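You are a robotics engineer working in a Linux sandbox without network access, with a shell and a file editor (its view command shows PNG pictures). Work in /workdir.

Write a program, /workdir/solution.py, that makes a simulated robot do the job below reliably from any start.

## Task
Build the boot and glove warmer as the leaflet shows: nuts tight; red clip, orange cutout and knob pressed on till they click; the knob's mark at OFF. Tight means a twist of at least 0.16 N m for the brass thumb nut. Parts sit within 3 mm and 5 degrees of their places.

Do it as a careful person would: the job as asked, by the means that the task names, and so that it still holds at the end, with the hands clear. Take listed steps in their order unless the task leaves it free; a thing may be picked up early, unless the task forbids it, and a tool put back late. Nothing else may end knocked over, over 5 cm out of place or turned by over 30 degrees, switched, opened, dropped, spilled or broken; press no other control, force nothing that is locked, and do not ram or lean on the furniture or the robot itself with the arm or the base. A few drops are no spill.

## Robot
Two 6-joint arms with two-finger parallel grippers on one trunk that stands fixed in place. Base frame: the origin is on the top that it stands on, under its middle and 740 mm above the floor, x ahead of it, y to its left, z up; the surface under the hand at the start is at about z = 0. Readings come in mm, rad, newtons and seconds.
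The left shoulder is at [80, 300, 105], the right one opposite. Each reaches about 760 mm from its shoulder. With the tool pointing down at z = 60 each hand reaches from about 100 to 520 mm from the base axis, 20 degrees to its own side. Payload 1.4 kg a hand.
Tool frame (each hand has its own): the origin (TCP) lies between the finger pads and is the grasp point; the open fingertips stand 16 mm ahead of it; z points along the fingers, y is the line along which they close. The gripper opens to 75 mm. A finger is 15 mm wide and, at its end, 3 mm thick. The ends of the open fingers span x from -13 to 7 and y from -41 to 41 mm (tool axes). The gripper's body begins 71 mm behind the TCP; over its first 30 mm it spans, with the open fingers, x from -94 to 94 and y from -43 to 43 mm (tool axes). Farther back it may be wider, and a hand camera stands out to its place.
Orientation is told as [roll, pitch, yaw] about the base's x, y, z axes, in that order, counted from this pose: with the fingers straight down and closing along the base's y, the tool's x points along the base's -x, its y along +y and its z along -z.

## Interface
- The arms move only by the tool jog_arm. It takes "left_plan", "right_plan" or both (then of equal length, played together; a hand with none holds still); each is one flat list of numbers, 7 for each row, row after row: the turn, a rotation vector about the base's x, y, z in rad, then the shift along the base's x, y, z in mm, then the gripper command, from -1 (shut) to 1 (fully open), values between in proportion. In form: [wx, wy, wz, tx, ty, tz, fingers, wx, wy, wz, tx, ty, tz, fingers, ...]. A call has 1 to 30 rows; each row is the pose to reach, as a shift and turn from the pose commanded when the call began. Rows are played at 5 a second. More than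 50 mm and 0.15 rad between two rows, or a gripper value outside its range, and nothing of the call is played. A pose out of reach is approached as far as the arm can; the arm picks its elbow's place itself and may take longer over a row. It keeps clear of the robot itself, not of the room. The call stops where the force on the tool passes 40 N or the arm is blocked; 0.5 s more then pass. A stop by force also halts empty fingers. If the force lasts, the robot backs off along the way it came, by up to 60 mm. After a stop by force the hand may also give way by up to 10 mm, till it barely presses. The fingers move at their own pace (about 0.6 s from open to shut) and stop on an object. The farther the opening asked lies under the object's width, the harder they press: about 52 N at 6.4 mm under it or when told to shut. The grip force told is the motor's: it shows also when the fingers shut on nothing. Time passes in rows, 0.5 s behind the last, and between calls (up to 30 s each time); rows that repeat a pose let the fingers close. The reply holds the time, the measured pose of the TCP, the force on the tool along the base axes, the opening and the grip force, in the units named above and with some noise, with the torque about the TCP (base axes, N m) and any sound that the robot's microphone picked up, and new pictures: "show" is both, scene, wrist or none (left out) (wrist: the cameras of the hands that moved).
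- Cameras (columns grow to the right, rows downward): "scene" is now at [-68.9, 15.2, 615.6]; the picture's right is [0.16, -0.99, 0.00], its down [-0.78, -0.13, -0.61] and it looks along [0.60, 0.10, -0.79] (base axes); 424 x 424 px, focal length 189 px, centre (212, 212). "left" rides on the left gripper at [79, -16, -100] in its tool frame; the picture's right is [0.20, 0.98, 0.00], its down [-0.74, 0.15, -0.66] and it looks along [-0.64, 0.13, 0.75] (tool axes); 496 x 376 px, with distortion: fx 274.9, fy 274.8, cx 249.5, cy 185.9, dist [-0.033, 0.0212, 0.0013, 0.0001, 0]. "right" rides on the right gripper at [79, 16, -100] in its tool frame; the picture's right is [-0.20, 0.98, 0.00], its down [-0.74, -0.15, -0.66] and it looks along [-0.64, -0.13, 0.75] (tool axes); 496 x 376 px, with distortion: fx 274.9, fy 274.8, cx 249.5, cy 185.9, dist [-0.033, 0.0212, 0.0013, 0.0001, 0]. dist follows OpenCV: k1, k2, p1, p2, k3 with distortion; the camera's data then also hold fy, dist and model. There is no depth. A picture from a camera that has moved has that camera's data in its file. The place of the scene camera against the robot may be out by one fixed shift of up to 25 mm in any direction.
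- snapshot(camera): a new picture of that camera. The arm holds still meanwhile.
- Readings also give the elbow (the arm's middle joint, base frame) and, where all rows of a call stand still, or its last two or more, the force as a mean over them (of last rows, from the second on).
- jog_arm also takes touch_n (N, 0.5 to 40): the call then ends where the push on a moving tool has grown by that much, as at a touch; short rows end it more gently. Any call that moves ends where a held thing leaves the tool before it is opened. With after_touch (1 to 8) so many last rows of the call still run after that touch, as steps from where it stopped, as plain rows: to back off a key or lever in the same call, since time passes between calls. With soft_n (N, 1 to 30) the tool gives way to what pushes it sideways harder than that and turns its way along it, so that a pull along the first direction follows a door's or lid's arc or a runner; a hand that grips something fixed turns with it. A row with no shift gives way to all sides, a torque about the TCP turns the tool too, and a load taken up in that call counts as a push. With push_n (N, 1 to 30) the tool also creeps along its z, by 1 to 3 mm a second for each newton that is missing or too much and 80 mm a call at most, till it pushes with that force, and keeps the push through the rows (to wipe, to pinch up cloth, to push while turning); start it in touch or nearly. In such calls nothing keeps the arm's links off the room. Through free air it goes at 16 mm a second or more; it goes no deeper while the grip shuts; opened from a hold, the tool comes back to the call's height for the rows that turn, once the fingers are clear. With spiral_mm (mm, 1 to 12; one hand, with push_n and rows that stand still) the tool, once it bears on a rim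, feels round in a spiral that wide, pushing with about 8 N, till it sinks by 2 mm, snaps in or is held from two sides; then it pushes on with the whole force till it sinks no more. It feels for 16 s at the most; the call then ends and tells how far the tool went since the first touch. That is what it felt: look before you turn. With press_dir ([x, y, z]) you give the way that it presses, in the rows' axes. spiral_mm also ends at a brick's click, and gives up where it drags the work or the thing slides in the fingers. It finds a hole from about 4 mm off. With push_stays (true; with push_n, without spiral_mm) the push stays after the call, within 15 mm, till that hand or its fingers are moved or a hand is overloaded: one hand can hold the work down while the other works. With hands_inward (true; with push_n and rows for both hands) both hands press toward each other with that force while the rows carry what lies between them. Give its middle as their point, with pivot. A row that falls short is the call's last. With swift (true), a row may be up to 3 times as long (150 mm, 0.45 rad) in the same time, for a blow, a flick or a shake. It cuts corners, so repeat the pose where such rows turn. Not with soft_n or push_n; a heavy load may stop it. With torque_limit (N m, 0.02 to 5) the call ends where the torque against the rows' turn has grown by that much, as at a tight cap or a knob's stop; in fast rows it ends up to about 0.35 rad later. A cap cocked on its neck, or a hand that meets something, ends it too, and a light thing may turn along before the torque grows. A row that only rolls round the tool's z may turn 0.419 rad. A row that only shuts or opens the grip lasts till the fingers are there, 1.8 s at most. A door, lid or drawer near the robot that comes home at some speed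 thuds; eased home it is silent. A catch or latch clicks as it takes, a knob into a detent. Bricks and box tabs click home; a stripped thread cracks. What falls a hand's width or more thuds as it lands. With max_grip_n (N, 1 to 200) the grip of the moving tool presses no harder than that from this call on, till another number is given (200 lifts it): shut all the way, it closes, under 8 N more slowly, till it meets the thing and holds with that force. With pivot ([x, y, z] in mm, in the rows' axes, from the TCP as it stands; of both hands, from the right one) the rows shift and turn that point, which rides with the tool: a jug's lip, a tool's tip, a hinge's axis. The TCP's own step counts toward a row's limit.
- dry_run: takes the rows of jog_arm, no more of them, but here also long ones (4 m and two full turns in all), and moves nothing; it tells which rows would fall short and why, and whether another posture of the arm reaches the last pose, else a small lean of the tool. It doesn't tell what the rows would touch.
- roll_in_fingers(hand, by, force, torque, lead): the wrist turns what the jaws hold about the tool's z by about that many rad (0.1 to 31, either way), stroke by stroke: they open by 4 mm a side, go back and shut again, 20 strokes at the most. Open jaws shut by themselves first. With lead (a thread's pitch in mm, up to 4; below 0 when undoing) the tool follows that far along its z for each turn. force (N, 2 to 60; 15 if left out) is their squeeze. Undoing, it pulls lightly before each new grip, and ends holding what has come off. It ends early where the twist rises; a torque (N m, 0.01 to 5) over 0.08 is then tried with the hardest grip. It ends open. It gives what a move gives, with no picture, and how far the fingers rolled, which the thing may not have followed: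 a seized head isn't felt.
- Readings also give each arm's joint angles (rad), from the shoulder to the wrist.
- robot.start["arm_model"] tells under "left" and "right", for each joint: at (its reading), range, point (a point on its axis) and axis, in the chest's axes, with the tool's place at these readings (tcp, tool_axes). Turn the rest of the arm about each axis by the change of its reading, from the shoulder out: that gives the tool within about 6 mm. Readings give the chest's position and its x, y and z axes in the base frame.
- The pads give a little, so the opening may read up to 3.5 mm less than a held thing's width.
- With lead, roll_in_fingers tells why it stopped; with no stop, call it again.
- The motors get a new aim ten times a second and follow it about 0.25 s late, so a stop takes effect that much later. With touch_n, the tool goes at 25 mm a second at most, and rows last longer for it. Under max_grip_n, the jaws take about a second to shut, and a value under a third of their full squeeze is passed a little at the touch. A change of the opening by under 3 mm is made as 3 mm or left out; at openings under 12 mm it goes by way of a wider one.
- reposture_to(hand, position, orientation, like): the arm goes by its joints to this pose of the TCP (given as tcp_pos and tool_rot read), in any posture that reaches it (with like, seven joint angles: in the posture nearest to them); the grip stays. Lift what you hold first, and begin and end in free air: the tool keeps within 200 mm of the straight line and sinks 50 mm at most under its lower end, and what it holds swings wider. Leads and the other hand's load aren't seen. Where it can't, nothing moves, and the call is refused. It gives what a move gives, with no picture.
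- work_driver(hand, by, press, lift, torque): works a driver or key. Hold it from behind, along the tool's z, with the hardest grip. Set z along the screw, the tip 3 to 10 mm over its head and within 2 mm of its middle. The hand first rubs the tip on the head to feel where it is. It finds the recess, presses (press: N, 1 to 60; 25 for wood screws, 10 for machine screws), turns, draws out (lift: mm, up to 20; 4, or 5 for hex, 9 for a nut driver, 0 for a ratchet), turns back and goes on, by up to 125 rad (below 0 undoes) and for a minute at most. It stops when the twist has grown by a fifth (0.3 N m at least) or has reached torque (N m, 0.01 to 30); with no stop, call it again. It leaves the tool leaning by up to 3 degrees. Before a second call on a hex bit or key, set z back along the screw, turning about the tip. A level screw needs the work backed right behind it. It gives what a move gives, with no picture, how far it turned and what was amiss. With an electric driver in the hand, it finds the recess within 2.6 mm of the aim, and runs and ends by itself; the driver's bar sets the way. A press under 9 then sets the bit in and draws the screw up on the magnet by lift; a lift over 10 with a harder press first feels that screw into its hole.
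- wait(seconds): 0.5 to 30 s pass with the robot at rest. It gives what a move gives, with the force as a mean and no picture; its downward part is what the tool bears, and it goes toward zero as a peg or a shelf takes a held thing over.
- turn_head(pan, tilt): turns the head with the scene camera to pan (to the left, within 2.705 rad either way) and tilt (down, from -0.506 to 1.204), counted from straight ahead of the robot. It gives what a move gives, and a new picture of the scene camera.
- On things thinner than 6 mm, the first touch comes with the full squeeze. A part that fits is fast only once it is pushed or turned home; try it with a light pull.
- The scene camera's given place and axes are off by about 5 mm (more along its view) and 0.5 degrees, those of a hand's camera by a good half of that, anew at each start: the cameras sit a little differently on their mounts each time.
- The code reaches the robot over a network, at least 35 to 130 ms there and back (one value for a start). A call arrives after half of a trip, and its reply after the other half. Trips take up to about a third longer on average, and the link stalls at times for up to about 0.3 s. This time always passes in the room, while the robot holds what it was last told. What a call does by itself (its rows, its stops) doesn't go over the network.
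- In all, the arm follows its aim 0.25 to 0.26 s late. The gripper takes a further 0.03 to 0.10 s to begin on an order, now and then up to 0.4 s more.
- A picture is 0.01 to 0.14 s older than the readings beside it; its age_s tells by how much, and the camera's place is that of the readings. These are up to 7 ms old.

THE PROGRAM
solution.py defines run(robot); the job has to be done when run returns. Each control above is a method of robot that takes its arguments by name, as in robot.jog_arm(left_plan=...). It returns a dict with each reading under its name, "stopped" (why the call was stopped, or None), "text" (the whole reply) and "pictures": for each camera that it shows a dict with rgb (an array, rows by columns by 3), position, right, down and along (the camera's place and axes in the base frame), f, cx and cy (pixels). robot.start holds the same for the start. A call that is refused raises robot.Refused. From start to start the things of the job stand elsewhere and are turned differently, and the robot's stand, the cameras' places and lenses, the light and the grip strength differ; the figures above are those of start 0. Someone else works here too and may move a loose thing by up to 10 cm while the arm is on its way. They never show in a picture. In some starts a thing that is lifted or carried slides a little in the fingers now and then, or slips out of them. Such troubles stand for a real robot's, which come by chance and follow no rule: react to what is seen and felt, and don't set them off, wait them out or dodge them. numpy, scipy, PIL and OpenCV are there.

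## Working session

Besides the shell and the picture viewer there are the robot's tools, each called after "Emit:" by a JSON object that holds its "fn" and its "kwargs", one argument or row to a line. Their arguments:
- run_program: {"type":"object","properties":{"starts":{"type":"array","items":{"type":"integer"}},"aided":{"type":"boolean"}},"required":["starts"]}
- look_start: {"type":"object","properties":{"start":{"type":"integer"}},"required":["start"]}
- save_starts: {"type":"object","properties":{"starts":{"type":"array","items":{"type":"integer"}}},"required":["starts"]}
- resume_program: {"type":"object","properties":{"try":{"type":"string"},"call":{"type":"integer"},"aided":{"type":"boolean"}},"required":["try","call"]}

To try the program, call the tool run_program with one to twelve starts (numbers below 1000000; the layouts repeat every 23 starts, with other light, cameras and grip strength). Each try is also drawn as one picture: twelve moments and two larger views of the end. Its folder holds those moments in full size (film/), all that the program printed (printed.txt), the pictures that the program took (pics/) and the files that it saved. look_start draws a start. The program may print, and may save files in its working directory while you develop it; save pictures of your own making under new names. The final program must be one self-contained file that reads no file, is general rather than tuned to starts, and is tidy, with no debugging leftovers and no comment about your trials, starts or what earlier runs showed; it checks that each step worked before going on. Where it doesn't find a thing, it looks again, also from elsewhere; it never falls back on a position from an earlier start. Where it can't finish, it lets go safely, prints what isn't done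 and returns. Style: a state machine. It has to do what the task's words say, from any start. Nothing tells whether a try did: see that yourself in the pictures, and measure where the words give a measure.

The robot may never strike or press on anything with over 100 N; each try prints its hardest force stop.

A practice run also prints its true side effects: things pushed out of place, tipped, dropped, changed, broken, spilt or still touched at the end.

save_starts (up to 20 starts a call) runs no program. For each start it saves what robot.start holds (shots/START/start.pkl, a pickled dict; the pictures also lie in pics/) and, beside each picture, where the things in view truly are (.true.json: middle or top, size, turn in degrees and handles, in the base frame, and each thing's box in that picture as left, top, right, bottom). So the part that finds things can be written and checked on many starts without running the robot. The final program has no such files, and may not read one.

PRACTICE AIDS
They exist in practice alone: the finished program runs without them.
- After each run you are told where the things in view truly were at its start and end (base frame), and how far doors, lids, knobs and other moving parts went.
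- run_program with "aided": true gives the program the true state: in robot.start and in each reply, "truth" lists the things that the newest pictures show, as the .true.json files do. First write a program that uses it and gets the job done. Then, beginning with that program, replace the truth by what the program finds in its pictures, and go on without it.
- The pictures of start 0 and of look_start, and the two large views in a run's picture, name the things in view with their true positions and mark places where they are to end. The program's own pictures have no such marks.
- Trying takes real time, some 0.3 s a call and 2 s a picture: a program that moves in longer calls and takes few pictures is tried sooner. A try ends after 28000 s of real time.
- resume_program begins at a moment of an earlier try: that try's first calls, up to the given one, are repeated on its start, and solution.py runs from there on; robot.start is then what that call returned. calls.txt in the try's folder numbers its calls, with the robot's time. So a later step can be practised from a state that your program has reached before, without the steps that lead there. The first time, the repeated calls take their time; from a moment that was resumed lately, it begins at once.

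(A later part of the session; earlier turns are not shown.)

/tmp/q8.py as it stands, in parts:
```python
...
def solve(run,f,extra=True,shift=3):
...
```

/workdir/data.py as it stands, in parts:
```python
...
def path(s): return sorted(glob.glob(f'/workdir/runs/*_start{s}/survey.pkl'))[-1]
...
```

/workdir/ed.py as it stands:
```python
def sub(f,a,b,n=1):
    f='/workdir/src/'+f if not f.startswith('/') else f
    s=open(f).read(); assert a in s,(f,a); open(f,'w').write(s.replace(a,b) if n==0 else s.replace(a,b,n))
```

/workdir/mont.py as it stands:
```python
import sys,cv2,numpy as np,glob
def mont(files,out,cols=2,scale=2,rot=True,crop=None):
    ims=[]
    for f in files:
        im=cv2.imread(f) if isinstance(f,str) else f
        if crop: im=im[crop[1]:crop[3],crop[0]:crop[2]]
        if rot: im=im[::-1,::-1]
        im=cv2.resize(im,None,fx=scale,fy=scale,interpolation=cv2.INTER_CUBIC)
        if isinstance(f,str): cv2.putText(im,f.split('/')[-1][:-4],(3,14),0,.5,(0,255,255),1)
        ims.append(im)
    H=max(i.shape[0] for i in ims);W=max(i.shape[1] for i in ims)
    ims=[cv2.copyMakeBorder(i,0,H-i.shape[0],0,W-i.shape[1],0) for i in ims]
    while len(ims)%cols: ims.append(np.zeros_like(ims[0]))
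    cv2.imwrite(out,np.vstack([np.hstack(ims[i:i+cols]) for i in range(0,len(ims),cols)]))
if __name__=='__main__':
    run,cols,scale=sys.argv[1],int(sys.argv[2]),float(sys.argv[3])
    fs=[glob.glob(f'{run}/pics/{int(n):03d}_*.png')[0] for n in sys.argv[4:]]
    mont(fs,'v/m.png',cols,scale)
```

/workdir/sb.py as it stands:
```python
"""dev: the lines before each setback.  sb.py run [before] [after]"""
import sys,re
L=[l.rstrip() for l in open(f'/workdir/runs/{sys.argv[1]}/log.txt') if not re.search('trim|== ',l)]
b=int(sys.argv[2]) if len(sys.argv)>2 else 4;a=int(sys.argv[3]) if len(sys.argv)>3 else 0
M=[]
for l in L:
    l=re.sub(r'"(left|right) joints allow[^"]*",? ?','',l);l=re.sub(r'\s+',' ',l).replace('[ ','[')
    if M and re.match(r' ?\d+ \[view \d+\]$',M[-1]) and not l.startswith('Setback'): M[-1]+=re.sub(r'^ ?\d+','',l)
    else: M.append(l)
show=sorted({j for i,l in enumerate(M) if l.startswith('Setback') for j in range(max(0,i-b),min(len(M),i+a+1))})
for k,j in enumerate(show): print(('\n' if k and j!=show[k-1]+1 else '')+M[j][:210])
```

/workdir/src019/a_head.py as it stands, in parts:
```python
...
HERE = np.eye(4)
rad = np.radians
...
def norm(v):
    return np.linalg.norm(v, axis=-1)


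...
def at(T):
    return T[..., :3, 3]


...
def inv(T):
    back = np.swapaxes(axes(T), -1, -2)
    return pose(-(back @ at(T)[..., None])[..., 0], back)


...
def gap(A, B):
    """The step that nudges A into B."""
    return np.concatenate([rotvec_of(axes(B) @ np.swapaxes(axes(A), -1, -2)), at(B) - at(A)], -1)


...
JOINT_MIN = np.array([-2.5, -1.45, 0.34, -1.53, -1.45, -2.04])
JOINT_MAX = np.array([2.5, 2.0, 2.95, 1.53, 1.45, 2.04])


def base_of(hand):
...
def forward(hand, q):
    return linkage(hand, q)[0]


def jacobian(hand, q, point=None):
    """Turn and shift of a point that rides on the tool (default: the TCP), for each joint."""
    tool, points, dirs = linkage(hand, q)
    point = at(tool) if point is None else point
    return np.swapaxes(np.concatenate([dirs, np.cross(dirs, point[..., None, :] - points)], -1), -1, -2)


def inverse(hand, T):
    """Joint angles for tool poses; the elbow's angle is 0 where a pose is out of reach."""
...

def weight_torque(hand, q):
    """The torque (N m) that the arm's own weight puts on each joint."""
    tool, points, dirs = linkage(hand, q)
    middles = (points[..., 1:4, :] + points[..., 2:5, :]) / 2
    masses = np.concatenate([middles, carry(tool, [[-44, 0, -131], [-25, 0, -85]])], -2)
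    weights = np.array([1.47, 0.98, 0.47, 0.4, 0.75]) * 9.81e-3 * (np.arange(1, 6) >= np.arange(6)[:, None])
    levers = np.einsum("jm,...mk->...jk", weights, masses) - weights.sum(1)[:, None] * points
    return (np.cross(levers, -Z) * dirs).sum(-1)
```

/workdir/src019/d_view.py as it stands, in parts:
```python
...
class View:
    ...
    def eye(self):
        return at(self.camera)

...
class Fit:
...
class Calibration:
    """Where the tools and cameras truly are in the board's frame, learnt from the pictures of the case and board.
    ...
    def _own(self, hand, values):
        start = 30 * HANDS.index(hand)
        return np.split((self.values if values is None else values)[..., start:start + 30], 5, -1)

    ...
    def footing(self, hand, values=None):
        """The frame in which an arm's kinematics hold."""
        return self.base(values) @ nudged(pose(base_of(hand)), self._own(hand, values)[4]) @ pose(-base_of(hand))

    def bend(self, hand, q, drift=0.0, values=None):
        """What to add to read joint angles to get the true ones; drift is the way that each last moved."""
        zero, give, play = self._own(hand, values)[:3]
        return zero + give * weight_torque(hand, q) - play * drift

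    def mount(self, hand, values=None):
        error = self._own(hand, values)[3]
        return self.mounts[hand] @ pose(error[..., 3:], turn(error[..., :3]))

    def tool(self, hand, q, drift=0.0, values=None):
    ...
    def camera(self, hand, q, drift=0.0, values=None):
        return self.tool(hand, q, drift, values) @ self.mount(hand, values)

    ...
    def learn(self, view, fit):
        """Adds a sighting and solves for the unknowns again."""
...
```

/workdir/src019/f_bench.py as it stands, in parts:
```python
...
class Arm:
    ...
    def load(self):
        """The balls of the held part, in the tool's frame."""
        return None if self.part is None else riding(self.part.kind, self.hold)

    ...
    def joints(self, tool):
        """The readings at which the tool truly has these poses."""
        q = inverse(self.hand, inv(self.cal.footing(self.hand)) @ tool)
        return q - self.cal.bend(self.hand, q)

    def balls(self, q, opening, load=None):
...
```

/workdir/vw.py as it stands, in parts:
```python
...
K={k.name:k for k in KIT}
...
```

```bash
cd /workdir && python3 - <<'E'
from ed import sub
sub('a_head.py','''def weight_torque(hand, q):''','''def shifting(hand, q, shift):
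    """The change of the joint angles that shifts the tool a little without turning it, kept within 0.15 rad."""
    rates = jacobian(hand, q) * np.repeat([1000, 1], 3)[:, None]
    across = np.swapaxes(rates, -1, -2)
    change = (np.linalg.solve(across @ rates + 100 * np.eye(6), across[..., 3:]) @ shift[..., None])[..., 0]
    return change / np.maximum(np.abs(change).max(-1, keepdims=True) / 0.15, 1)


def weight_torque(hand, q):''')
sub('a_head.py','''JOINT_MAX = np.array([2.5, 2.0, 2.95, 1.53, 1.45, 2.04])
''','''JOINT_MAX = np.array([2.5, 2.0, 2.95, 1.53, 1.45, 2.04])
HOME = np.array([0, 0.44, 1.33, 1.37, 0, 0])
''')
sub('d_view.py','''        """What to add to read joint angles to get the true ones; drift is the way that each last moved."""
        zero, give, play = self._own(hand, values)[:3]
        return zero + give * weight_torque(hand, q) - play * drift
''','''        """What to add to read joint angles to get the true ones; drift is the way that each last moved.

        The shift that the zero errors give the tool at home is made up for, as far as the posture allows.
        """
        zero, give, play = self._own(hand, values)[:3]
        made_up = shifting(hand, q, at(forward(hand, HOME)) - at(forward(hand, HOME + zero)))
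        return zero + made_up + give * weight_torque(hand, q) - play * drift
''')
sub('f_bench.py','''        q = inverse(self.hand, inv(self.cal.footing(self.hand)) @ tool)
        return q - self.cal.bend(self.hand, q)
''','''        q = true = inverse(self.hand, inv(self.cal.footing(self.hand)) @ tool)
        for _ in range(3):
            q = true - self.cal.bend(self.hand, q)
        return q
''')
E
python3 build.py; cat > /tmp/q10.py <<'E'
import sys;sys.path.insert(0,'/workdir')
from vw import *
from harness import deg
np.set_printoptions(precision=1,suppress=True,linewidth=200)
C=pickle.load(open('/tmp/cals.pkl','rb'))
class W: pass
A=[]
for run,o in C.items():
    c=Calibration(o.mounts,HERE);c.prior[-3:]=o.prior[-3:];c.values=o.values.copy();c.sightings=list(o.sightings)
    for k in(27,57): c.values[k:k+3]=0
    for _ in range(4):
        h,q,dr,cam,info=c.sightings.pop();w=W();w.hand,w.q,w.drift=h,q,dr
        c.learn(w,Fit(cam,4*np.linalg.inv(np.linalg.inv(info)-c.UNMODELLED+1e-9*np.eye(6))))
    m=np.array([gap(c.camera(h,q,dr),cam) for h,q,dr,cam,info in c.sightings]);chi=np.array([a@s[4]@a for a,s in zip(m,c.sightings)])
    A.append(c.values);v=c.values
    print(run[4:],'chi %.1f %.1f'%(np.median(chi),np.mean(np.minimum(chi,40))),'L',v[24:27]*1e3,v[27:30],'R',v[54:57]*1e3,v[57:60],'board-prior',(v[-3:]-c.prior[-3:])*[1e3,1,1],'old',o.values[-2:]-v[-2:])
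A=np.array(A);B=np.r_[A[:,:30],A[:,30:60]];sc=np.r_[[1e3]*21,1,1,1,[1e3]*3,1,1,1]
np.set_printoptions(precision=2)
print('mean',(B.mean(0)*sc).reshape(5,6),'sd',(B.std(0)*sc).reshape(5,6),sep='\n')
E
python3 /tmp/q10.py | sed 's/  */ /g;s/\[ /[/g'
```

```text
start24 chi 1.8 2.3 L [1.2 -16.7 -0. ] [3. -1.3 -3.6] R [1.3 -9.8 0. ] [-1.7 -1.7 1.4] board-prior [-4.8 -10.4 24.1] old [-1. -3.9]
start25 chi 1.2 2.0 L [1.6 -20.5 0. ] [-0.6 -0.8 -3.5] R [-2.8 -13.1 -0. ] [-0.2 -0.9 -1.3] board-prior [2.5 6.6 14. ] old [-2.5 3.4]
start26 chi 1.7 3.4 L [3.9 -23.2 0. ] [-1.9 -0.1 -3.9] R [-2.2 -20.9 -0. ] [3. -1.7 -2.7] board-prior [9.6 -9.1 14.5] old [0.5 -4.4]
start27 chi 1.2 1.6 L [-0.1 -16. -0. ] [0.3 1.4 -1.4] R [0.4 -11.8 0. ] [-0. 0.4 -1. ] board-prior [0.1 -1.9 -14.4] old [4.3 1.3]
start28 chi 1.5 2.7 L [0. -15.3 0. ] [-0.9 -1. -1.7] R [-3.8 -24.7 -0. ] [0.8 -0.2 -2.8] board-prior [2.3 0.7 9.3] old [2.2 0.4]
start34 chi 2.0 3.2 L [-3.6 -22.8 0. ] [1. -0.4 -3.2] R [5.1 -23.6 -0. ] [-1.2 -0.3 -3.2] board-prior [-3.3 2.1 5.1] old [-1.6 -1. ]
start37 chi 1.8 2.7 L [0.8 -10.4 0. ] [1.7 1.6 0. ] R [1.8 -6.5 -0. ] [-0.9 0.1 0.3] board-prior [-2.2 -6.3 -14. ] old [5.3 0.8]
start38 chi 1.8 3.1 L [4.7 -23.8 0. ] [-1.3 0.6 -3.2] R [-4.3 -14. -0. ] [1.3 1.1 1.4] board-prior [9. 0. -13.9] old [-4.5 3.7]
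start40 chi 1.8 3.3 L [1.1 -12.9 -0. ] [1.3 -0.4 -1.1] R [-4. -21. 0.] [0.1 -0.2 -2.9] board-prior [-1.4 -11.9 5.1] old [2.9 0.2]
start41 chi 1.8 2.9 L [2. -7.7 -0. ] [-2.3 1.4 0.5] R [-3.9 -15.5 0. ] [4.9 -0.7 -1.4] board-prior [11.1 -21.8 -5.9] old [7. 0.2]
start43 chi 2.3 3.6 L [-0.9 -17.7 0. ] [1.7 1.7 -2.4] R [-1.8 -9.6 -0. ] [-1. 1.7 1.2] board-prior [-2.2 -6.4 -27.8] old [-5. 3.3]
start45 chi 1.7 2.6 L [0. -10.9 0. ] [-2.3 -0.1 0. ] R [-11.5 -19.4 -0. ] [2.1 0.1 -1.4] board-prior [6.8 1.1 0. ] old [2.1 3.1]
start0 chi 1.6 2.6 L [-0.7 -21.3 0. ] [2.2 0.3 -1.9] R [3.6 -18.4 -0. ] [-0.7 -0.4 -3.1] board-prior [-5.9 -12.1 0.9] old [-2.5 0.6]
start10 chi 1.6 2.4 L [0.1 -5.8 0. ] [0.3 -0.4 1.6] R [-0.4 -14.2 -0. ] [-1.4 0.4 -1.1] board-prior [-4.5 8.5 0.2] old [-4.5 1.9]
start11 chi 1.7 1.9 L [-2.8 -21.8 0. ] [1.9 -0.3 -3.3] R [5.1 -22. 0. ] [-2.9 -0.3 -2.9] board-prior [-6. 8.2 4.9] old [-2.9 -1.1]
start12 chi 2.2 3.3 L [1.5 -20.7 0. ] [0.5 -1.2 -3. ] R [1.5 -9.4 -0. ] [0.3 -1. 0.5] board-prior [0.6 -6.5 18.6] old [0. 1.4]
start13 chi 2.3 3.8 L [3.3 -19.5 -0. ] [5.2 -0.6 -3.7] R [-0.9 -24.1 0. ] [-4.6 -1.8 -3. ] board-prior [-16.2 -4.7 20.2] old [-0.5 -2.9]
start16 chi 1.5 2.7 L [2.2 -12.6 0. ] [-1.4 1.4 0.2] R [-0.9 -21.2 -0. ] [1.9 0.4 -1.8] board-prior [6.7 -3.5 -14.2] old [0.6 -0.2]
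start19 chi 2.6 3.5 L [2.7 -12.2 -0. ] [0.4 -0.5 -0.9] R [-2.8 -9.7 0. ] [-1.4 -0.1 1. ] board-prior [-2.6 7.9 4.7] old [-7.8 -1.7]
start21 chi 1.0 1.8 L [1.6 -9.8 0. ] [0.9 1.4 0.9] R [-2.4 -18.8 0. ] [0.6 0.9 -2.1] board-prior [-1. -11.7 -18.9] old [2.7 1.3]
start6 chi 2.1 3.1 L [1.3 -14.6 0. ] [-5.9 1. -1.5] R [-5.4 -22. -0. ] [7.9 0.8 -1.3] board-prior [20.3 -16.7 -14.7] old [-2.9 -4. ]
start7 chi 1.5 2.5 L [0.6 -17.3 0. ] [0.1 -0.4 -2.1] R [-4.6 -10.9 -0. ] [0.3 -1.3 1.3] board-prior [2.5 -2.8 13.9] old [4.3 1.5]
start8 chi 1.8 2.7 L [0.9 -20.8 0. ] [-3.1 0.7 -4. ] R [-1.1 -20.4 -0. ] [2. 0.5 -1.7] board-prior [8.1 9.1 -9.4] old [-3.4 -2.2]
start9 chi 2.3 3.7 L [-1.6 -10.1 -0. ] [0.1 -1.4 -0.9] R [0.2 -13.3 0. ] [1.3 -2. 1. ] board-prior [1. -11.4 28. ] old [-0.9 0.9]
mean
[[1.18 3.98 -2.19 6.91 1.42 2.49]
 [0. 0.7 1.07 4.28 8.87 -0. ]
 [2.57 0.46 0.05 0.37 0.93 0.7 ]
 [-0.58 0.25 -0.09 0.15 -0.05 -0.61]
 [-0.29 -16.22 -0. 0.24 -0.08 -1.41]]
sd
[[8.65 5.31 5.9 38.15 25.78 37.38]
 [0. 0.12 0.19 1.13 1.33 0. ]
 [0.28 0.18 0.14 0.19 0.25 0.19]
 [3.44 2.3 2.49 1.67 1.76 3.41]
 [3.06 5.31 0. 2.35 0.98 1.67]]
```

```bash
cd /workdir && cat > /tmp/q11.py <<'E'
import sys;sys.path.insert(0,'/workdir')
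from vw import *
np.set_printoptions(precision=2,suppress=True,linewidth=200)
C=pickle.load(open('/tmp/cals.pkl','rb'))
D=pickle.load(open('/tmp/fa.pkl','rb'))+pickle.load(open('/tmp/fb.pkl','rb'))
class W: pass
mode=sys.argv[1]
if mode=='sag':
    def bend(self,hand,q,drift=0.0,values=None):
        zero,give,play=self._own(hand,values)[:3]
        return zero+shifting(hand,q,at(forward(hand,HOME))-at(forward(hand,HOME+zero+give*weight_torque(hand,HOME))))+give*weight_torque(hand,q)-play*drift
    Calibration.bend=bend
A=[];K=[];E=[]
for run,o in C.items():
    c=Calibration(o.mounts,HERE);c.prior[-3:]=o.prior[-3:];c.values=o.values.copy();c.sightings=[s for s in o.sightings if s[1][2]>1]
    X=[(h,q,dr,cam,np.linalg.inv(np.linalg.inv(I/4+1e-6*np.eye(6))+c.UNMODELLED)) for r,n,h,q,dr,cam,I,off,g,sd in D if r==run and sd.max()<.9];c.sightings+=X
    for k in(27,57): c.values[k:k+3]=0
    for _ in range(4):
        h,q,dr,cam,info=c.sightings.pop();w=W();w.hand,w.q,w.drift=h,q,dr
        c.learn(w,Fit(cam,4*np.linalg.inv(np.linalg.inv(info)-c.UNMODELLED+1e-9*np.eye(6))))
    m=np.array([gap(c.camera(h,q,dr),cam) for h,q,dr,cam,info in c.sightings]);chi=np.array([a@s[4]@a for a,s in zip(m,c.sightings)])
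    A.append(c.values);K.append(np.mean(np.minimum(chi,40)))
    if X: E.append(np.percentile(norm(m[-len(X):,3:]),90))
A=np.array(A);B=np.r_[A[:,:30],A[:,30:60]];sc=np.r_[[1e3]*21,1,1,1,[1e3]*3,1,1,1]
print(mode,np.mean(K),np.array(E),'\nmean',(B.mean(0)*sc).reshape(5,6),'sd',(B.std(0)*sc).reshape(5,6),sep='\n')
E
python3 /tmp/q11.py sag > /tmp/o1 & python3 /tmp/q11.py plain; wait; cat /tmp/o1
```

```text
plain
3.0669161015653152
[2.09 3.29 1.71 2.03 3.04 1.38 1.55]

mean
[[ -0.33   4.19  -1.91   6.97   1.48   2.47]
 [  0.     0.72   0.98   4.4    8.77  -0.  ]
 [  2.56   0.4    0.05   0.35   0.93   0.7 ]
 [ -0.68   0.24  -0.04   0.18  -0.09  -0.61]
 [ -0.31 -16.23   0.     0.22  -0.08  -1.5 ]]
sd
[[ 6.55  5.04  6.12 38.3  25.85 37.39]
 [ 0.    0.11  0.22  1.17  1.12  0.  ]
 [ 0.29  0.16  0.13  0.17  0.26  0.19]
 [ 3.38  2.34  2.5   1.68  1.79  3.41]
 [ 3.02  5.24  0.    1.59  0.98  1.64]]
sag
3.0820386933428776
[2.11 3.34 1.93 2.1  3.14 1.44 1.41]

mean
[[ -1.55   3.91  -2.21   7.12   1.49   2.49]
 [  0.     0.71   1.01   4.45   8.86   0.  ]
 [  2.57   0.4    0.05   0.36   0.94   0.71]
 [ -0.72   0.24  -0.03   0.18  -0.15  -0.57]
 [ -0.38 -16.     0.     0.15  -0.09  -4.35]]
sd
[[ 7.44  5.3   6.63 38.55 25.96 37.42]
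 [ 0.    0.12  0.14  1.16  1.03  0.  ]
 [ 0.29  0.16  0.13  0.17  0.26  0.2 ]
 [ 3.35  2.35  2.44  1.68  1.79  3.43]
 [ 3.17  5.24  0.    1.89  0.97  1.66]]
```

```bash
cd /workdir && python3 sb.py 019_start26 4 2 | cut -c1-190; echo; echo =====; python3 sb.py 019_start41 3 1 | cut -c1-190; echo ======;  python3 sb.py 019_start40 7 1 | cut -c1-170
```

```text
 1970 blue nozzle left c4.9 w40 t30>30 [56. 332. 6.]>[42. -54. 206.] hold[12. -0. 25.]
 1976 [view 1189] near ['0.87/72/0.94', '0.85/75/0.89', '0.87/72/0.95', '0.83/75/0.91', '0.64/71/0.80'] 0 0.94 [0. 0.1 -0. -0.1 0.2 0.3]
 1982 closed 39.1 40 [-0.1 0.1 0. -0.4 -0.3 -1.3]
 1984 [view 1195] hold 0.78 52 [-0.1 -1.4 0. -0.8 0.2 -0.7]
Setback: the blue nozzle is held awkwardly
 1984 blue nozzle left c8.6 w40 t30>28 [55. 331. 36.]>[-40. 315. 6.] hold[10. 0. 24.]
 1987 [view 1197] hold 0.8 53 [-0.2 -1.4 0.2 -0.8 0.2 -0.8]

 1992 blue nozzle left c4.7 w40 t30>30 [-39. 315. 6.]>[42. -54. 206.] hold[12. -0. 25.]
 1994 [view 1204] near ['0.86/72/0.90', '0.86/72/0.90', '0.86/72/0.93', '0.80/75/0.91', '0.63/72/0.83'] 0 0.94 [0.2 -0. -0. -0.2 0.2 0.1]
 1998 closed 39.1 40 [0. -0.3 -0.2 0.4 -0.1 -0.4]
 1999 [view 1208] hold 0.81 56 [0.1 -1.4 -0.1 -0.5 0. 0.1]
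Setback: the blue nozzle is held awkwardly
 1999 blue nozzle left c3.8 w40 t30>29 [-39. 315. 36.]>[-55. 330. 6.] hold[12. 0. 25.]
 2002 [view 1210] hold 0.88 56 [0.1 -1.4 -0. -0.4 0. -0. ]
 2004 down [0. 0.3 0.2 -1.2 0.9 -3.2]
 2008 [view 1215] near ['0.85/72/0.89', '0.85/72/0.89', '0.84/73/0.90', '0.75/75/0.89', '0.31/70/0.96'] 0 0.92 [0.2 0.2 -0. -0. 1. 0.6]
 2008 blue nozzle left c5.4 w40 t30>30 [-54. 330. 7.]>[42. -54. 206.] hold[7. -0. 18.]
Setback: no free way for the left arm
 2022 [view 1219] [view 1222]
 2032 [view 1224] [view 1226]

=====
 218 [view 100] near ['0.80/119/0.83', '0.78/120/0.83', '0.74/120/0.84', '0.20/120/0.46', '0.37/121/0.08'] 0 0.89 [-0.1 -0.2 0. -0.9 -0. 0.6]
 218 orange cutout left c4.3 w16 t15>15 [-130. -195. 7.]>[54. 5. 12.] hold[5. -0. 38.]
 229 [view 104] near ['0.03/118/-0.82', '0.06/116/-0.79', '0.08/111/-0.77', '0.10/102/-0.61', '0.14/118/-0.67', '0.25/95/-0.80'] 0 0.03 [-0. 0.1 -0. -0.6 -1.6 0.1]
Setback: the orange cutout isn't where it was
 236 [view 107] [view 109]

 431 [view 211] hold 0.83 60 [-0.4 1.3 -0.1 0.8 0.3 -0.9]
 440 [view 214] hold 0.83 84 [-0.7 -0.8 -0.2 0.6 0.5 1.3]
 441 STOP ["right hand out of reach, approached as far as the arm can: row 2 (row 2: the arm would meet the robot's body; short by 12.0 mm and 0.017 rad)", ] [1.5 -0.1 2.6 -0.2 0. 0. ] [1.5 
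Setback: the right arm was stopped: out of reach
 442 heater right c8.1 w56 t53>52 [-206. -49. 26.]>[-205. -195. 0.] hold[21. 0. 33.]

Fitted the heater.
 504 red clip left c4.5 w16 t8>8 [25. -190. 6.]>[0. 62. 50.] hold[-0. -0. 22.]
 508 [view 252] near ['0.20/59/0.34', '0.65/59/0.99', '0.65/60/1.00', '0.64/59/1.00', '0.48/59/0.91', '0.46/77/0.89'] 1 0.75 [-0. 0.1 -0. -6.2 -2.1 0. ]
Setback: the red clip has moved
 508 red clip left c4.5 w16 t7>8 [19. -192. 6.]>[0. 62. 50.] hold[-0. -0. 22.]

Fitted the dust filter.
 583 charcoal filter right c3.4 w56 t8>8 [46. -377. 6.]>[0. -72. 12.] hold[3. 0. 40.]
 589 [view 302] near ['0.15/107/0.52', '0.25/107/0.39', '0.26/107/0.34', '0.41/107/0.79', '0.89/107/1.00', '0.34/103/0.79'] 4 1.01 [-52.6 -73. -0.1 42.8 -31.5 8. ]
Setback: the charcoal filter has moved
 589 charcoal filter right c9.6 w56 t0>0 [89. -408. 14.]>[-14. -475. 8.] hold[-36. -0. 16.]
======
 401 seek [-0.1 -0. -0.2 -0.9 0.1 5. ] [-2.1 0.5 1.8]
 404 [view 185] case 0.84 535 [-0.1 -0. 0. 0. -0. 0.1] sight 0.84 582
 404 hold 0.73 28 [0.2 -0.4 0. 1.1 -0.6 0.3]
 404 hover [-1.1 0.3 -0. -0.6 -1.6 10.1] [-1.2 -0.7 0. ]
 408 seek [0.2 -0.2 0. 0.9 1.6 5. ] [-1.2 0.4 2.3]
 411 hover [0.1 -0. 0.1 1.4 -0.3 10. ] [1.5 -0.3 0. ]
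 414 seek [0.2 0.1 -0.2 -1.4 0.4 5.2] [-1.4 0.4 2.7]
Setback: the red clip didn't find its seat
 416 red clip left c6.9 w16 t12>13 [-1. 60. 60.]>[0. 62. 50.] hold[-1. -0. 16.]

 519 seek [-0.1 -0.1 -0.1 -0.4 -0.7 4.7] [0.7 -0.5 2.7]
 522 [view 226] case 0.81 337 [0.2 0.1 -0. -0. 0. -0.1] sight 0.81 365
 522 hold 0.68 27 [-0. 7.6 -0. 1. -0.4 0.2]
 526 hover [0.1 -0.1 0. -1.2 -0.5 10.6] [-1.2 -0.7 0. ]
 529 seek [0.2 -0.4 -0.2 1.4 0.2 4.1] [-1.8 0.5 1.7]
 532 hover [-0.1 0.2 -0.1 0.4 -0.4 9.3] [1.5 -0.3 0. ]
 536 seek [0.1 -0.2 -0.1 -1.2 -0. 4.2] [-3.4 -0.6 0.9]
Setback: the red clip didn't find its seat
 538 red clip left c6.1 w16 t13>5 [-1. 61. 60.]>[-25. 210. 6.] hold[-1. -0. 15.]

 654 lower [0.1 -0.3 0.3 1.2 -0.2 3.4] [2.5 -1. 3.4]
 656 lower [0. -0.2 0.2 0.9 -1. 3.5] [4.7 -1.5 4.3]
 658 push 4 [0. -0.3 0.1 1.2 -0.2 3.3] [0.6 0.9 4.1] []
 660 push 8 [0.1 -0.2 0.1 1.1 0.6 3. ] [-0.6 -0.2 8.7] []
 661 eased [0.1 -0.5 0.1 1.2 0.1 3.7] [1.5 0.3 0.4]
 665 [view 306] case 0.77 570 [-0. -0.2 0. 0.2 -0. -0.1] sight 0.77 589
 665 seating 0.81 82 [0.8 -0.3 0.1 0.1 0.1 3.8]
Setback: the dust filter doesn't sit right
 667 dust filter left c3.2 w12 t8>8 [1. -36. 15.]>[0. -36. 12.] hold[3. -0. 40.]

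 1984 twist [-1.1 0.1 0. -3.1 1.5 -21.9] [0.1 0.1 0.1] []
 1985 twist [-1.2 1.8 -2.1 -1.7 1.2 -19.7] [0.1 0.1 0.1] []
 1986 twist [-0.1 -0.7 1. -5.3 -0.7 -24. ] [0.1 0.2 0.1] []
 1988 twist [0.3 0.3 0.1 -4.3 -0.9 -23.4] [0.1 0.2 0.1] []
 1989 twist [-0.7 1.8 -2.1 -0.7 1. -20.3] [0.2 0.1 0.1] []
 1991 [view 1210] case 0.79 300 [0.5 0.1 0.2 0.1 0.9 0.8] sight 0.85 158
 1991 seating 0.68 86 [-0.3 -1.3 -0. -0.8 -0.2 0.2]
Setback: the nut doesn't come tight
 1994 [view 1213] case 0.8 410 [0.3 0.2 0.2 0.7 0.8 0.2] sight 0.9 181
```

```bash
cd /workdir && python3 sb.py 019_start40 60 22 | cut -c1-150 | awk '$1<720' | head -150
```

```text
 283 hover [0.2 0.2 -0. -0.6 0.4 18.3] [0. 0. 0.]
 286 seek [0.2 0.1 -0.3 -0.1 0.3 9.5] [0.6 -0.1 -1.3]
 288 lower [-0. 0.5 0.2 -0.1 -0.3 0.4] [3.9 -0.8 0.4]
 290 lower [-0. 0.5 0.1 -0.1 -0.4 0.2] [3.3 0.7 1.1]
 291 push 4 [0.1 0.4 0.2 -0.3 -0.1 -0.1] [-0.6 0. 2.2] []
 293 push 8 [0.1 0.4 0.3 -0.3 0.3 -0.8] [1.1 -1. 5.7] []
 295 eased [-0.1 -0. 0. -0. -0.5 0.1] [0.9 -0.1 1. ]
 298 [view 142] case 0.68 572 [0. 0. -0. -0. -0. -0.] sight 0.7 583
 298 seating 0.85 73 [-0.1 0.1 0.4 -0.4 -0.1 0.1]
 298 red clip left c5.9 w16 t0>0 [106. -86. 6.]>[0. 62. 50.] hold[-2. -0. 18.]
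 305 [view 145] near ['0.73/48/1.00', '0.71/48/1.00', '0.41/46/0.87', '0.70/48/1.00', '0.56/45/0.98', '0.39/65/0.86'] 0 0.81 [-0.1 0.3 0. 0.6 0.4 -0. 
 311 closed 14.5 16 [-0.2 -0.1 0.1 0.7 -1. 0.6]
 313 [view 151] hold 0.66 28 [0.3 0.7 -0. -0.3 0.1 0.2]
 313 slid 0.85 29 [-0.1 -13. -0. -1.3 0.2 0. ]
 313 red clip left c5.8 w16 t0>13 [108. -86. 32.]>[0. 62. 50.] hold[-3. 0. 19.]
 319 [view 153] case 0.85 612 [-0.1 -0.1 0. 0. -0. 0.2] sight 0.84 670
 319 hold 0.73 29 [0.2 -0.1 0.1 0.9 -0. -1.2]
 324 [view 156] case 0.82 543 [-0. 0. 0. -0. -0. 0.1] sight 0.82 589
 324 hold 0.69 29 [0.1 0.1 0. 1.8 -0.4 -2.9]
 324 hover [-0.2 -0.6 0. 0.6 1. 11.9] [0. 0. 0.]
 328 seek [-0.1 -0.1 -0.2 -0.4 0.5 5.3] [-0.6 0.7 1.5]
 328 [view 158] case 0.84 532 [-0.1 -0. -0. 0. -0.1 0.1] sight 0.83 576
 328 hold 0.84 28 [0.1 -1.1 0. 0.9 -0.4 0.3]
 328 touching [-0.8 0.2 -0.2 -0. 1.1 5.8]
 331 hover [-0.1 -0.2 0.1 1.1 0.3 10.1] [0. 0. 0.]
 335 seek [0.2 -0.1 -0.1 -0.1 1.1 6. ] [-1.4 -0.2 2.8]
 335 [view 161] case 0.85 525 [-0.1 -0. 0. 0. -0.1 0.1] sight 0.85 566
 335 hold 0.86 28 [0.1 -0.4 0. 1. -0.4 0.3]
 335 touching [0.9 -0.6 -0.1 -0.1 1. 6.1]
 338 hover [-0.1 0. -0.1 0.5 -0.4 9.6] [0. 0. 0.]
 342 seek [-0. -0.1 -0.1 -0.5 0.5 5.5] [-2. 0.4 1.2]
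 345 hover [-0.2 -0. 0.1 0.2 0.7 9.9] [0.3 0.4 0. ]
 348 seek [-0. -0.2 -0.2 -0.4 0.3 5.5] [-0.4 1.5 1.9]
 351 [view 167] case 0.84 538 [-0. 0. 0. 0. -0. 0.] sight 0.84 583
 351 hold 0.75 28 [0.3 0.3 0. 1.2 -0.6 0.3]
 351 hover [0.4 0.1 0.1 -0.6 -0.6 10.1] [-0.6 -0.1 0. ]
 355 seek [0. -0.3 -0.5 0.4 0.1 5.4] [-2.2 1.1 2.7]
 358 hover [-0.1 0. 0.1 0.3 -0.4 10.3] [0.7 -0.4 0. ]
 362 seek [0.1 -0. -0.2 -0.9 1.2 5.1] [-2.4 1.1 1.2]
 365 hover [-0.1 -0.1 0. 0. 0.8 10.9] [-0.2 0.9 0. ]
 368 seek [0.1 -0.1 -0.3 0.2 0.4 5.2] [-2.2 0.2 1.8]
 371 hover [0.1 -0. -0.1 -0.6 -0.4 10.2] [-0.5 -0.9 0. ]
 374 seek [0.3 -0.2 -0.1 0.7 1.3 5.1] [-0.6 0.3 3.3]
 378 [view 176] case 0.8 532 [-0. -0.1 0. 0. -0. 0.1] sight 0.79 577
 378 hold 0.66 28 [0.2 0.6 0. 1.2 -0.5 0.3]
 378 hover [0.4 -0. -0.1 0.8 -0.2 10.3] [1. 0.4 0. ]
 381 seek [0.1 0.1 -0.5 -1.6 -0.1 5.1] [-1.1 2. 2.6]
 384 hover [0. 0.1 0. -1. 0.3 10.1] [-1.1 0.5 0. ]
 388 seek [0.1 -0.2 -0.4 0.1 0.5 5.1] [-2.3 0.9 1.2]
 391 hover [0.1 -0.1 -0. 1.1 -0.5 10.3] [0.5 -1.2 0. ]
 394 seek [0.2 0.2 -0.1 -1.5 1.5 5.2] [1.9 -0.1 2.7]
 397 hover [-0. -0.1 -0. 0.6 0.8 9.9] [0.4 1.3 0. ]
 401 seek [-0.1 -0. -0.2 -0.9 0.1 5. ] [-2.1 0.5 1.8]
 404 [view 185] case 0.84 535 [-0.1 -0. 0. 0. -0. 0.1] sight 0.84 582
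 404 hold 0.73 28 [0.2 -0.4 0. 1.1 -0.6 0.3]
 404 hover [-1.1 0.3 -0. -0.6 -1.6 10.1] [-1.2 -0.7 0. ]
 408 seek [0.2 -0.2 0. 0.9 1.6 5. ] [-1.2 0.4 2.3]
 411 hover [0.1 -0. 0.1 1.4 -0.3 10. ] [1.5 -0.3 0. ]
 414 seek [0.2 0.1 -0.2 -1.4 0.4 5.2] [-1.4 0.4 2.7]
 416 red clip left c6.9 w16 t12>13 [-1. 60. 60.]>[0. 62. 50.] hold[-1. -0. 16.]
 431 [view 192] case 0.83 383 [0.1 -0. -0. 0. -0. 0. ] sight 0.83 436
 431 hold 0.8 28 [0.1 0. -0. 1. -0.5 0.3]
 436 [view 195] case 0.81 327 [0.1 0.1 0. -0. 0.1 -0.1] sight 0.82 362
 436 hold 0.78 28 [0.1 -0.5 0. 0.9 -0.5 0.3]
 436 hover [0.6 -0.4 0.1 -0.1 0.4 10.7] [0. 0. 0.]
 439 seek [0.2 -0.3 -0.4 -0.2 -0.1 5. ] [-3.4 -1.5 1.6]
 439 [view 197] case 0.81 312 [0.2 0.1 0. -0. 0.1 -0.2] sight 0.8 367
 439 hold 0.82 28 [0.1 -0.8 0. 1. -0.3 0.3]
 439 touching [0.2 -0.5 -0.6 0.2 -0.9 5.7]
 443 hover [-0.1 -0.2 -0.2 0.5 -0.7 9.6] [0. 0. 0.]
 446 seek [-0. -0.2 -0.3 0.4 -1. 5.6] [2. 1. 4.2]
 446 [view 200] case 0.8 313 [0.2 0.1 0. -0. 0.1 -0.2] sight 0.78 370
 446 hold 0.83 29 [0. -1.3 -0. 1. -0.4 0.3]
 446 touching [0.4 -0.1 -0.2 0.1 -0.9 5.8]
 450 hover [-0.1 0.1 -0.2 -0.1 -0.8 9.3] [0. 0. 0.]
 453 seek [-0.1 -0.1 -0.2 -0. -0.7 5.8] [-0.9 -0.5 2.6]
 456 hover [-0. -0. 0.1 0.5 0.2 10.4] [0.3 0.4 0. ]
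 460 seek [-0.2 -0.5 -0.3 0.3 -0.6 5.8] [0.4 0. 4. ]
 463 [view 206] case 0.78 348 [0.2 0. 0. -0. 0.1 -0.1] sight 0.79 400
 463 hold 0.72 27 [-0. 8.1 -0. 1. -0.4 0.2]
 467 hover [-0.1 -0.1 -0.1 -0.1 -0.5 9.9] [-0.6 -0.1 0. ]
 470 seek [0. -0.3 -0.1 -0.2 -0.4 4.2] [-1.7 0.1 3. ]
 473 hover [0.1 -0.1 0.1 0.6 -0.1 9.9] [0.7 -0.4 0. ]
 476 seek [0.2 -0.2 -0.2 -0.9 0.3 4.2] [-3.5 -0.3 0.9]
 480 hover [-0.2 0. 0. -0. 0.2 9.7] [-0.2 0.9 0. ]
 483 seek [-0.1 -0.3 -0.2 0.1 -0.6 4.4] [-1.6 -0.1 1.5]
 486 hover [0. -0. 0.2 0.2 -0.2 9.8] [-0.5 -0.9 0. ]
 489 seek [0.1 -0.1 -0.1 0. 0.5 4.4] [-2.9 -0.3 1.3]
 492 [view 216] case 0.8 280 [0.2 0. 0. 0. 0. -0.1] sight 0.8 322
 492 hold 0.78 28 [0.1 -0.9 -0. 1. -0.5 0.3]
 496 hover [0.2 0. -0.3 0. 1.1 10.7] [1. 0.4 0. ]
 500 seek [0.1 0.1 -0.2 -1.2 -0.1 4.8] [-2.1 -0.6 2. ]
 503 hover [0.2 0. 0.1 -0.8 0.6 9.6] [-1.1 0.5 0. ]
 506 seek [-0. -0.2 -0. 0.7 -0.2 4.9] [-2.1 -1.8 1.9]
 509 hover [0.1 0.1 0.1 0.4 -0.7 9.9] [0.5 -1.2 0. ]
 512 seek [0.2 -0.2 -0.1 -1.1 0.6 4.8] [-5.5 -0.9 2.2]
 516 hover [-0.1 -0.1 -0. 0.6 1.3 9.9] [0.4 1.3 0. ]
 519 seek [-0.1 -0.1 -0.1 -0.4 -0.7 4.7] [0.7 -0.5 2.7]
 522 [view 226] case 0.81 337 [0.2 0.1 -0. -0. 0. -0.1] sight 0.81 365
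 522 hold 0.68 27 [-0. 7.6 -0. 1. -0.4 0.2]
 526 hover [0.1 -0.1 0. -1.2 -0.5 10.6] [-1.2 -0.7 0. ]
 529 seek [0.2 -0.4 -0.2 1.4 0.2 4.1] [-1.8 0.5 1.7]
 532 hover [-0.1 0.2 -0.1 0.4 -0.4 9.3] [1.5 -0.3 0. ]
 536 seek [0.1 -0.2 -0.1 -1.2 -0. 4.2] [-3.4 -0.6 0.9]
 538 red clip left c6.1 w16 t13>5 [-1. 61. 60.]>[-25. 210. 6.] hold[-1. -0. 15.]
 543 [view 233] hold 0.84 27 [0. -3.7 -0. 0.4 -0.3 0.1]
 546 down [-0.5 1. 0.1 -2.5 -0.3 -13.4]
 550 [view 238] near ['0.70/59/0.96', '0.70/59/0.96', '0.45/59/0.88', '0.70/58/0.96', '0.48/59/0.91', '0.45/76/0.87'] 0 0.78 [0.1 0.1 -0. 0.1 0.9 -0.1
 550 red clip left c4.7 w16 t0>0 [-23. 211. 6.]>[0. 62. 50.] hold[-2. -0. 22.]
 553 [view 240] near ['0.71/60/1.00', '0.71/60/1.00', '0.44/59/0.72', '0.73/59/0.98', '0.49/59/0.89', '0.53/77/0.88'] 0 0.8 [-0.1 -0. 0. 1.3 0.2 -0. ]
 558 closed 14.5 16 [-0.1 0.1 0.1 -0.6 0.1 -1. ]
 560 [view 246] hold 0.91 28 [0.1 0.9 -0. 0.2 0.3 -0. ]
 563 [view 248] case 0.79 572 [0. 0. 0. -0. -0. 0.] sight 0.78 610
 563 hold 0.87 28 [0. 0.9 -0. 0.2 0.3 0. ]
 568 [view 251] case 0.82 540 [-0. 0. 0. -0. -0. -0.] sight 0.82 556
 568 hold 0.84 28 [0.1 0.9 -0. 0.2 0.2 -0. ]
 568 hover [0.2 0.1 0.1 -0.3 -0. 9.7] [0. 0. 0.]
 572 seek [0. -0.1 -0.2 0.6 -0.1 1.5] [-3.4 0.3 -0.5]
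 574 lower [-0. -0.2 0.5 1. 0. 1. ] [1. 0.1 2.7]
 576 push 4 [-0. -0. 0.1 0.7 -0.3 0.6] [1.1 -0.3 4. ] []
 577 push 8 [0.1 0.1 0.4 0.8 0.1 0.3] [2.3 -0.5 9.2] []
 579 push 12 [0.1 -0.2 0.3 0.7 -0.1 -0. ] [2.8 -1. 12.6] []
 581 push 16 [0.2 0.1 0.3 0.9 0.1 -0.6] [0.1 0.7 17.3] ['heard: snap']
 582 eased [-0.1 -0.1 0.1 0.8 -0.6 -0.2] [0.4 -0.4 0.4]
 586 [view 262] case 0.8 564 [-0. -0.1 0. 0. -0. 0. ] sight 0.8 601
 586 seating 0.75 59 [0.1 0.7 -0. 0.1 -0.1 -0. ]
 586 dust filter right c9.7 w56 t38>53 [208. -337. 6.]>[-70. -300. 6.] hold[17. 0. 30.]
 601 [view 267] near ['0.79/101/1.00', '0.79/101/1.00', '0.78/101/1.00', '0.43/103/0.50', '0.62/76/0.93', '0.37/99/0.78'] 0 0.91 [-0.8 -0.4 -0.5 -0.7 
 607 closed 55.1 56 [0.2 -0.2 0.3 -0.1 2.3 3.3]
 609 [view 273] hold 0.93 54 [-0.4 0.9 0.3 1.2 0.8 -0.5]
 616 [view 276] hold 0.95 54 [-0.4 0.3 0.3 0.8 0.6 0.6]
 618 down [-0. 0. 0.2 -0.5 -0.4 -2.5]
 621 [view 281] near ['0.84/94/0.48', '0.85/90/0.48', '0.81/103/0.48', '0.53/123/0.65', '0.45/123/0.39'] 0 0.86 [-0.3 1. -0. 1.2 -0.3 -0.2]
 621 dust filter left c3.6 w12 t8>8 [-68. -299. 6.]>[0. -36. 12.] hold[3. -0. 40.]
 631 [view 285] near ['0.29/108/0.88', '0.90/98/0.95', '0.90/98/0.95', '0.88/98/0.95', '0.11/72/-0.57', '0.85/101/0.98'] 1 1.01 [-0.1 -1.2 -0.4 -1.9 -
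 636 closed 11.2 12 [-0.3 -0.4 -0. 0.2 -0.5 2.1]
 638 [view 291] hold 0.81 70 [-0.5 -0.3 -0.4 0.2 0.7 0. ]
 643 [view 293] case 0.77 594 [-0. -0.3 0. 0.2 -0. -0.2] sight 0.77 614
 643 hold 0.91 71 [-0.7 -0. -0.7 1.6 -0.1 1. ]
 649 [view 296] case 0.77 537 [-0. -0.3 0.1 0.1 -0.1 -0.1] sight 0.76 552
 649 hold 0.81 70 [-0.8 -2.3 0. -0.7 -0.1 0.7]
 649 hover [0. -2.2 -0.6 1.7 -0.7 19.8] [0. 0. 0.]
 652 seek [0.3 -0. -0.5 0.3 -0.1 9.9] [-2.1 1.1 -0.4]
 654 lower [0.1 -0.3 0.3 1.2 -0.2 3.4] [2.5 -1. 3.4]
 656 lower [0. -0.2 0.2 0.9 -1. 3.5] [4.7 -1.5 4.3]
 658 push 4 [0. -0.3 0.1 1.2 -0.2 3.3] [0.6 0.9 4.1] []
 660 push 8 [0.1 -0.2 0.1 1.1 0.6 3. ] [-0.6 -0.2 8.7] []
 661 eased [0.1 -0.5 0.1 1.2 0.1 3.7] [1.5 0.3 0.4]
 665 [view 306] case 0.77 570 [-0. -0.2 0. 0.2 -0. -0.1] sight 0.77 589
 665 seating 0.81 82 [0.8 -0.3 0.1 0.1 0.1 3.8]
```

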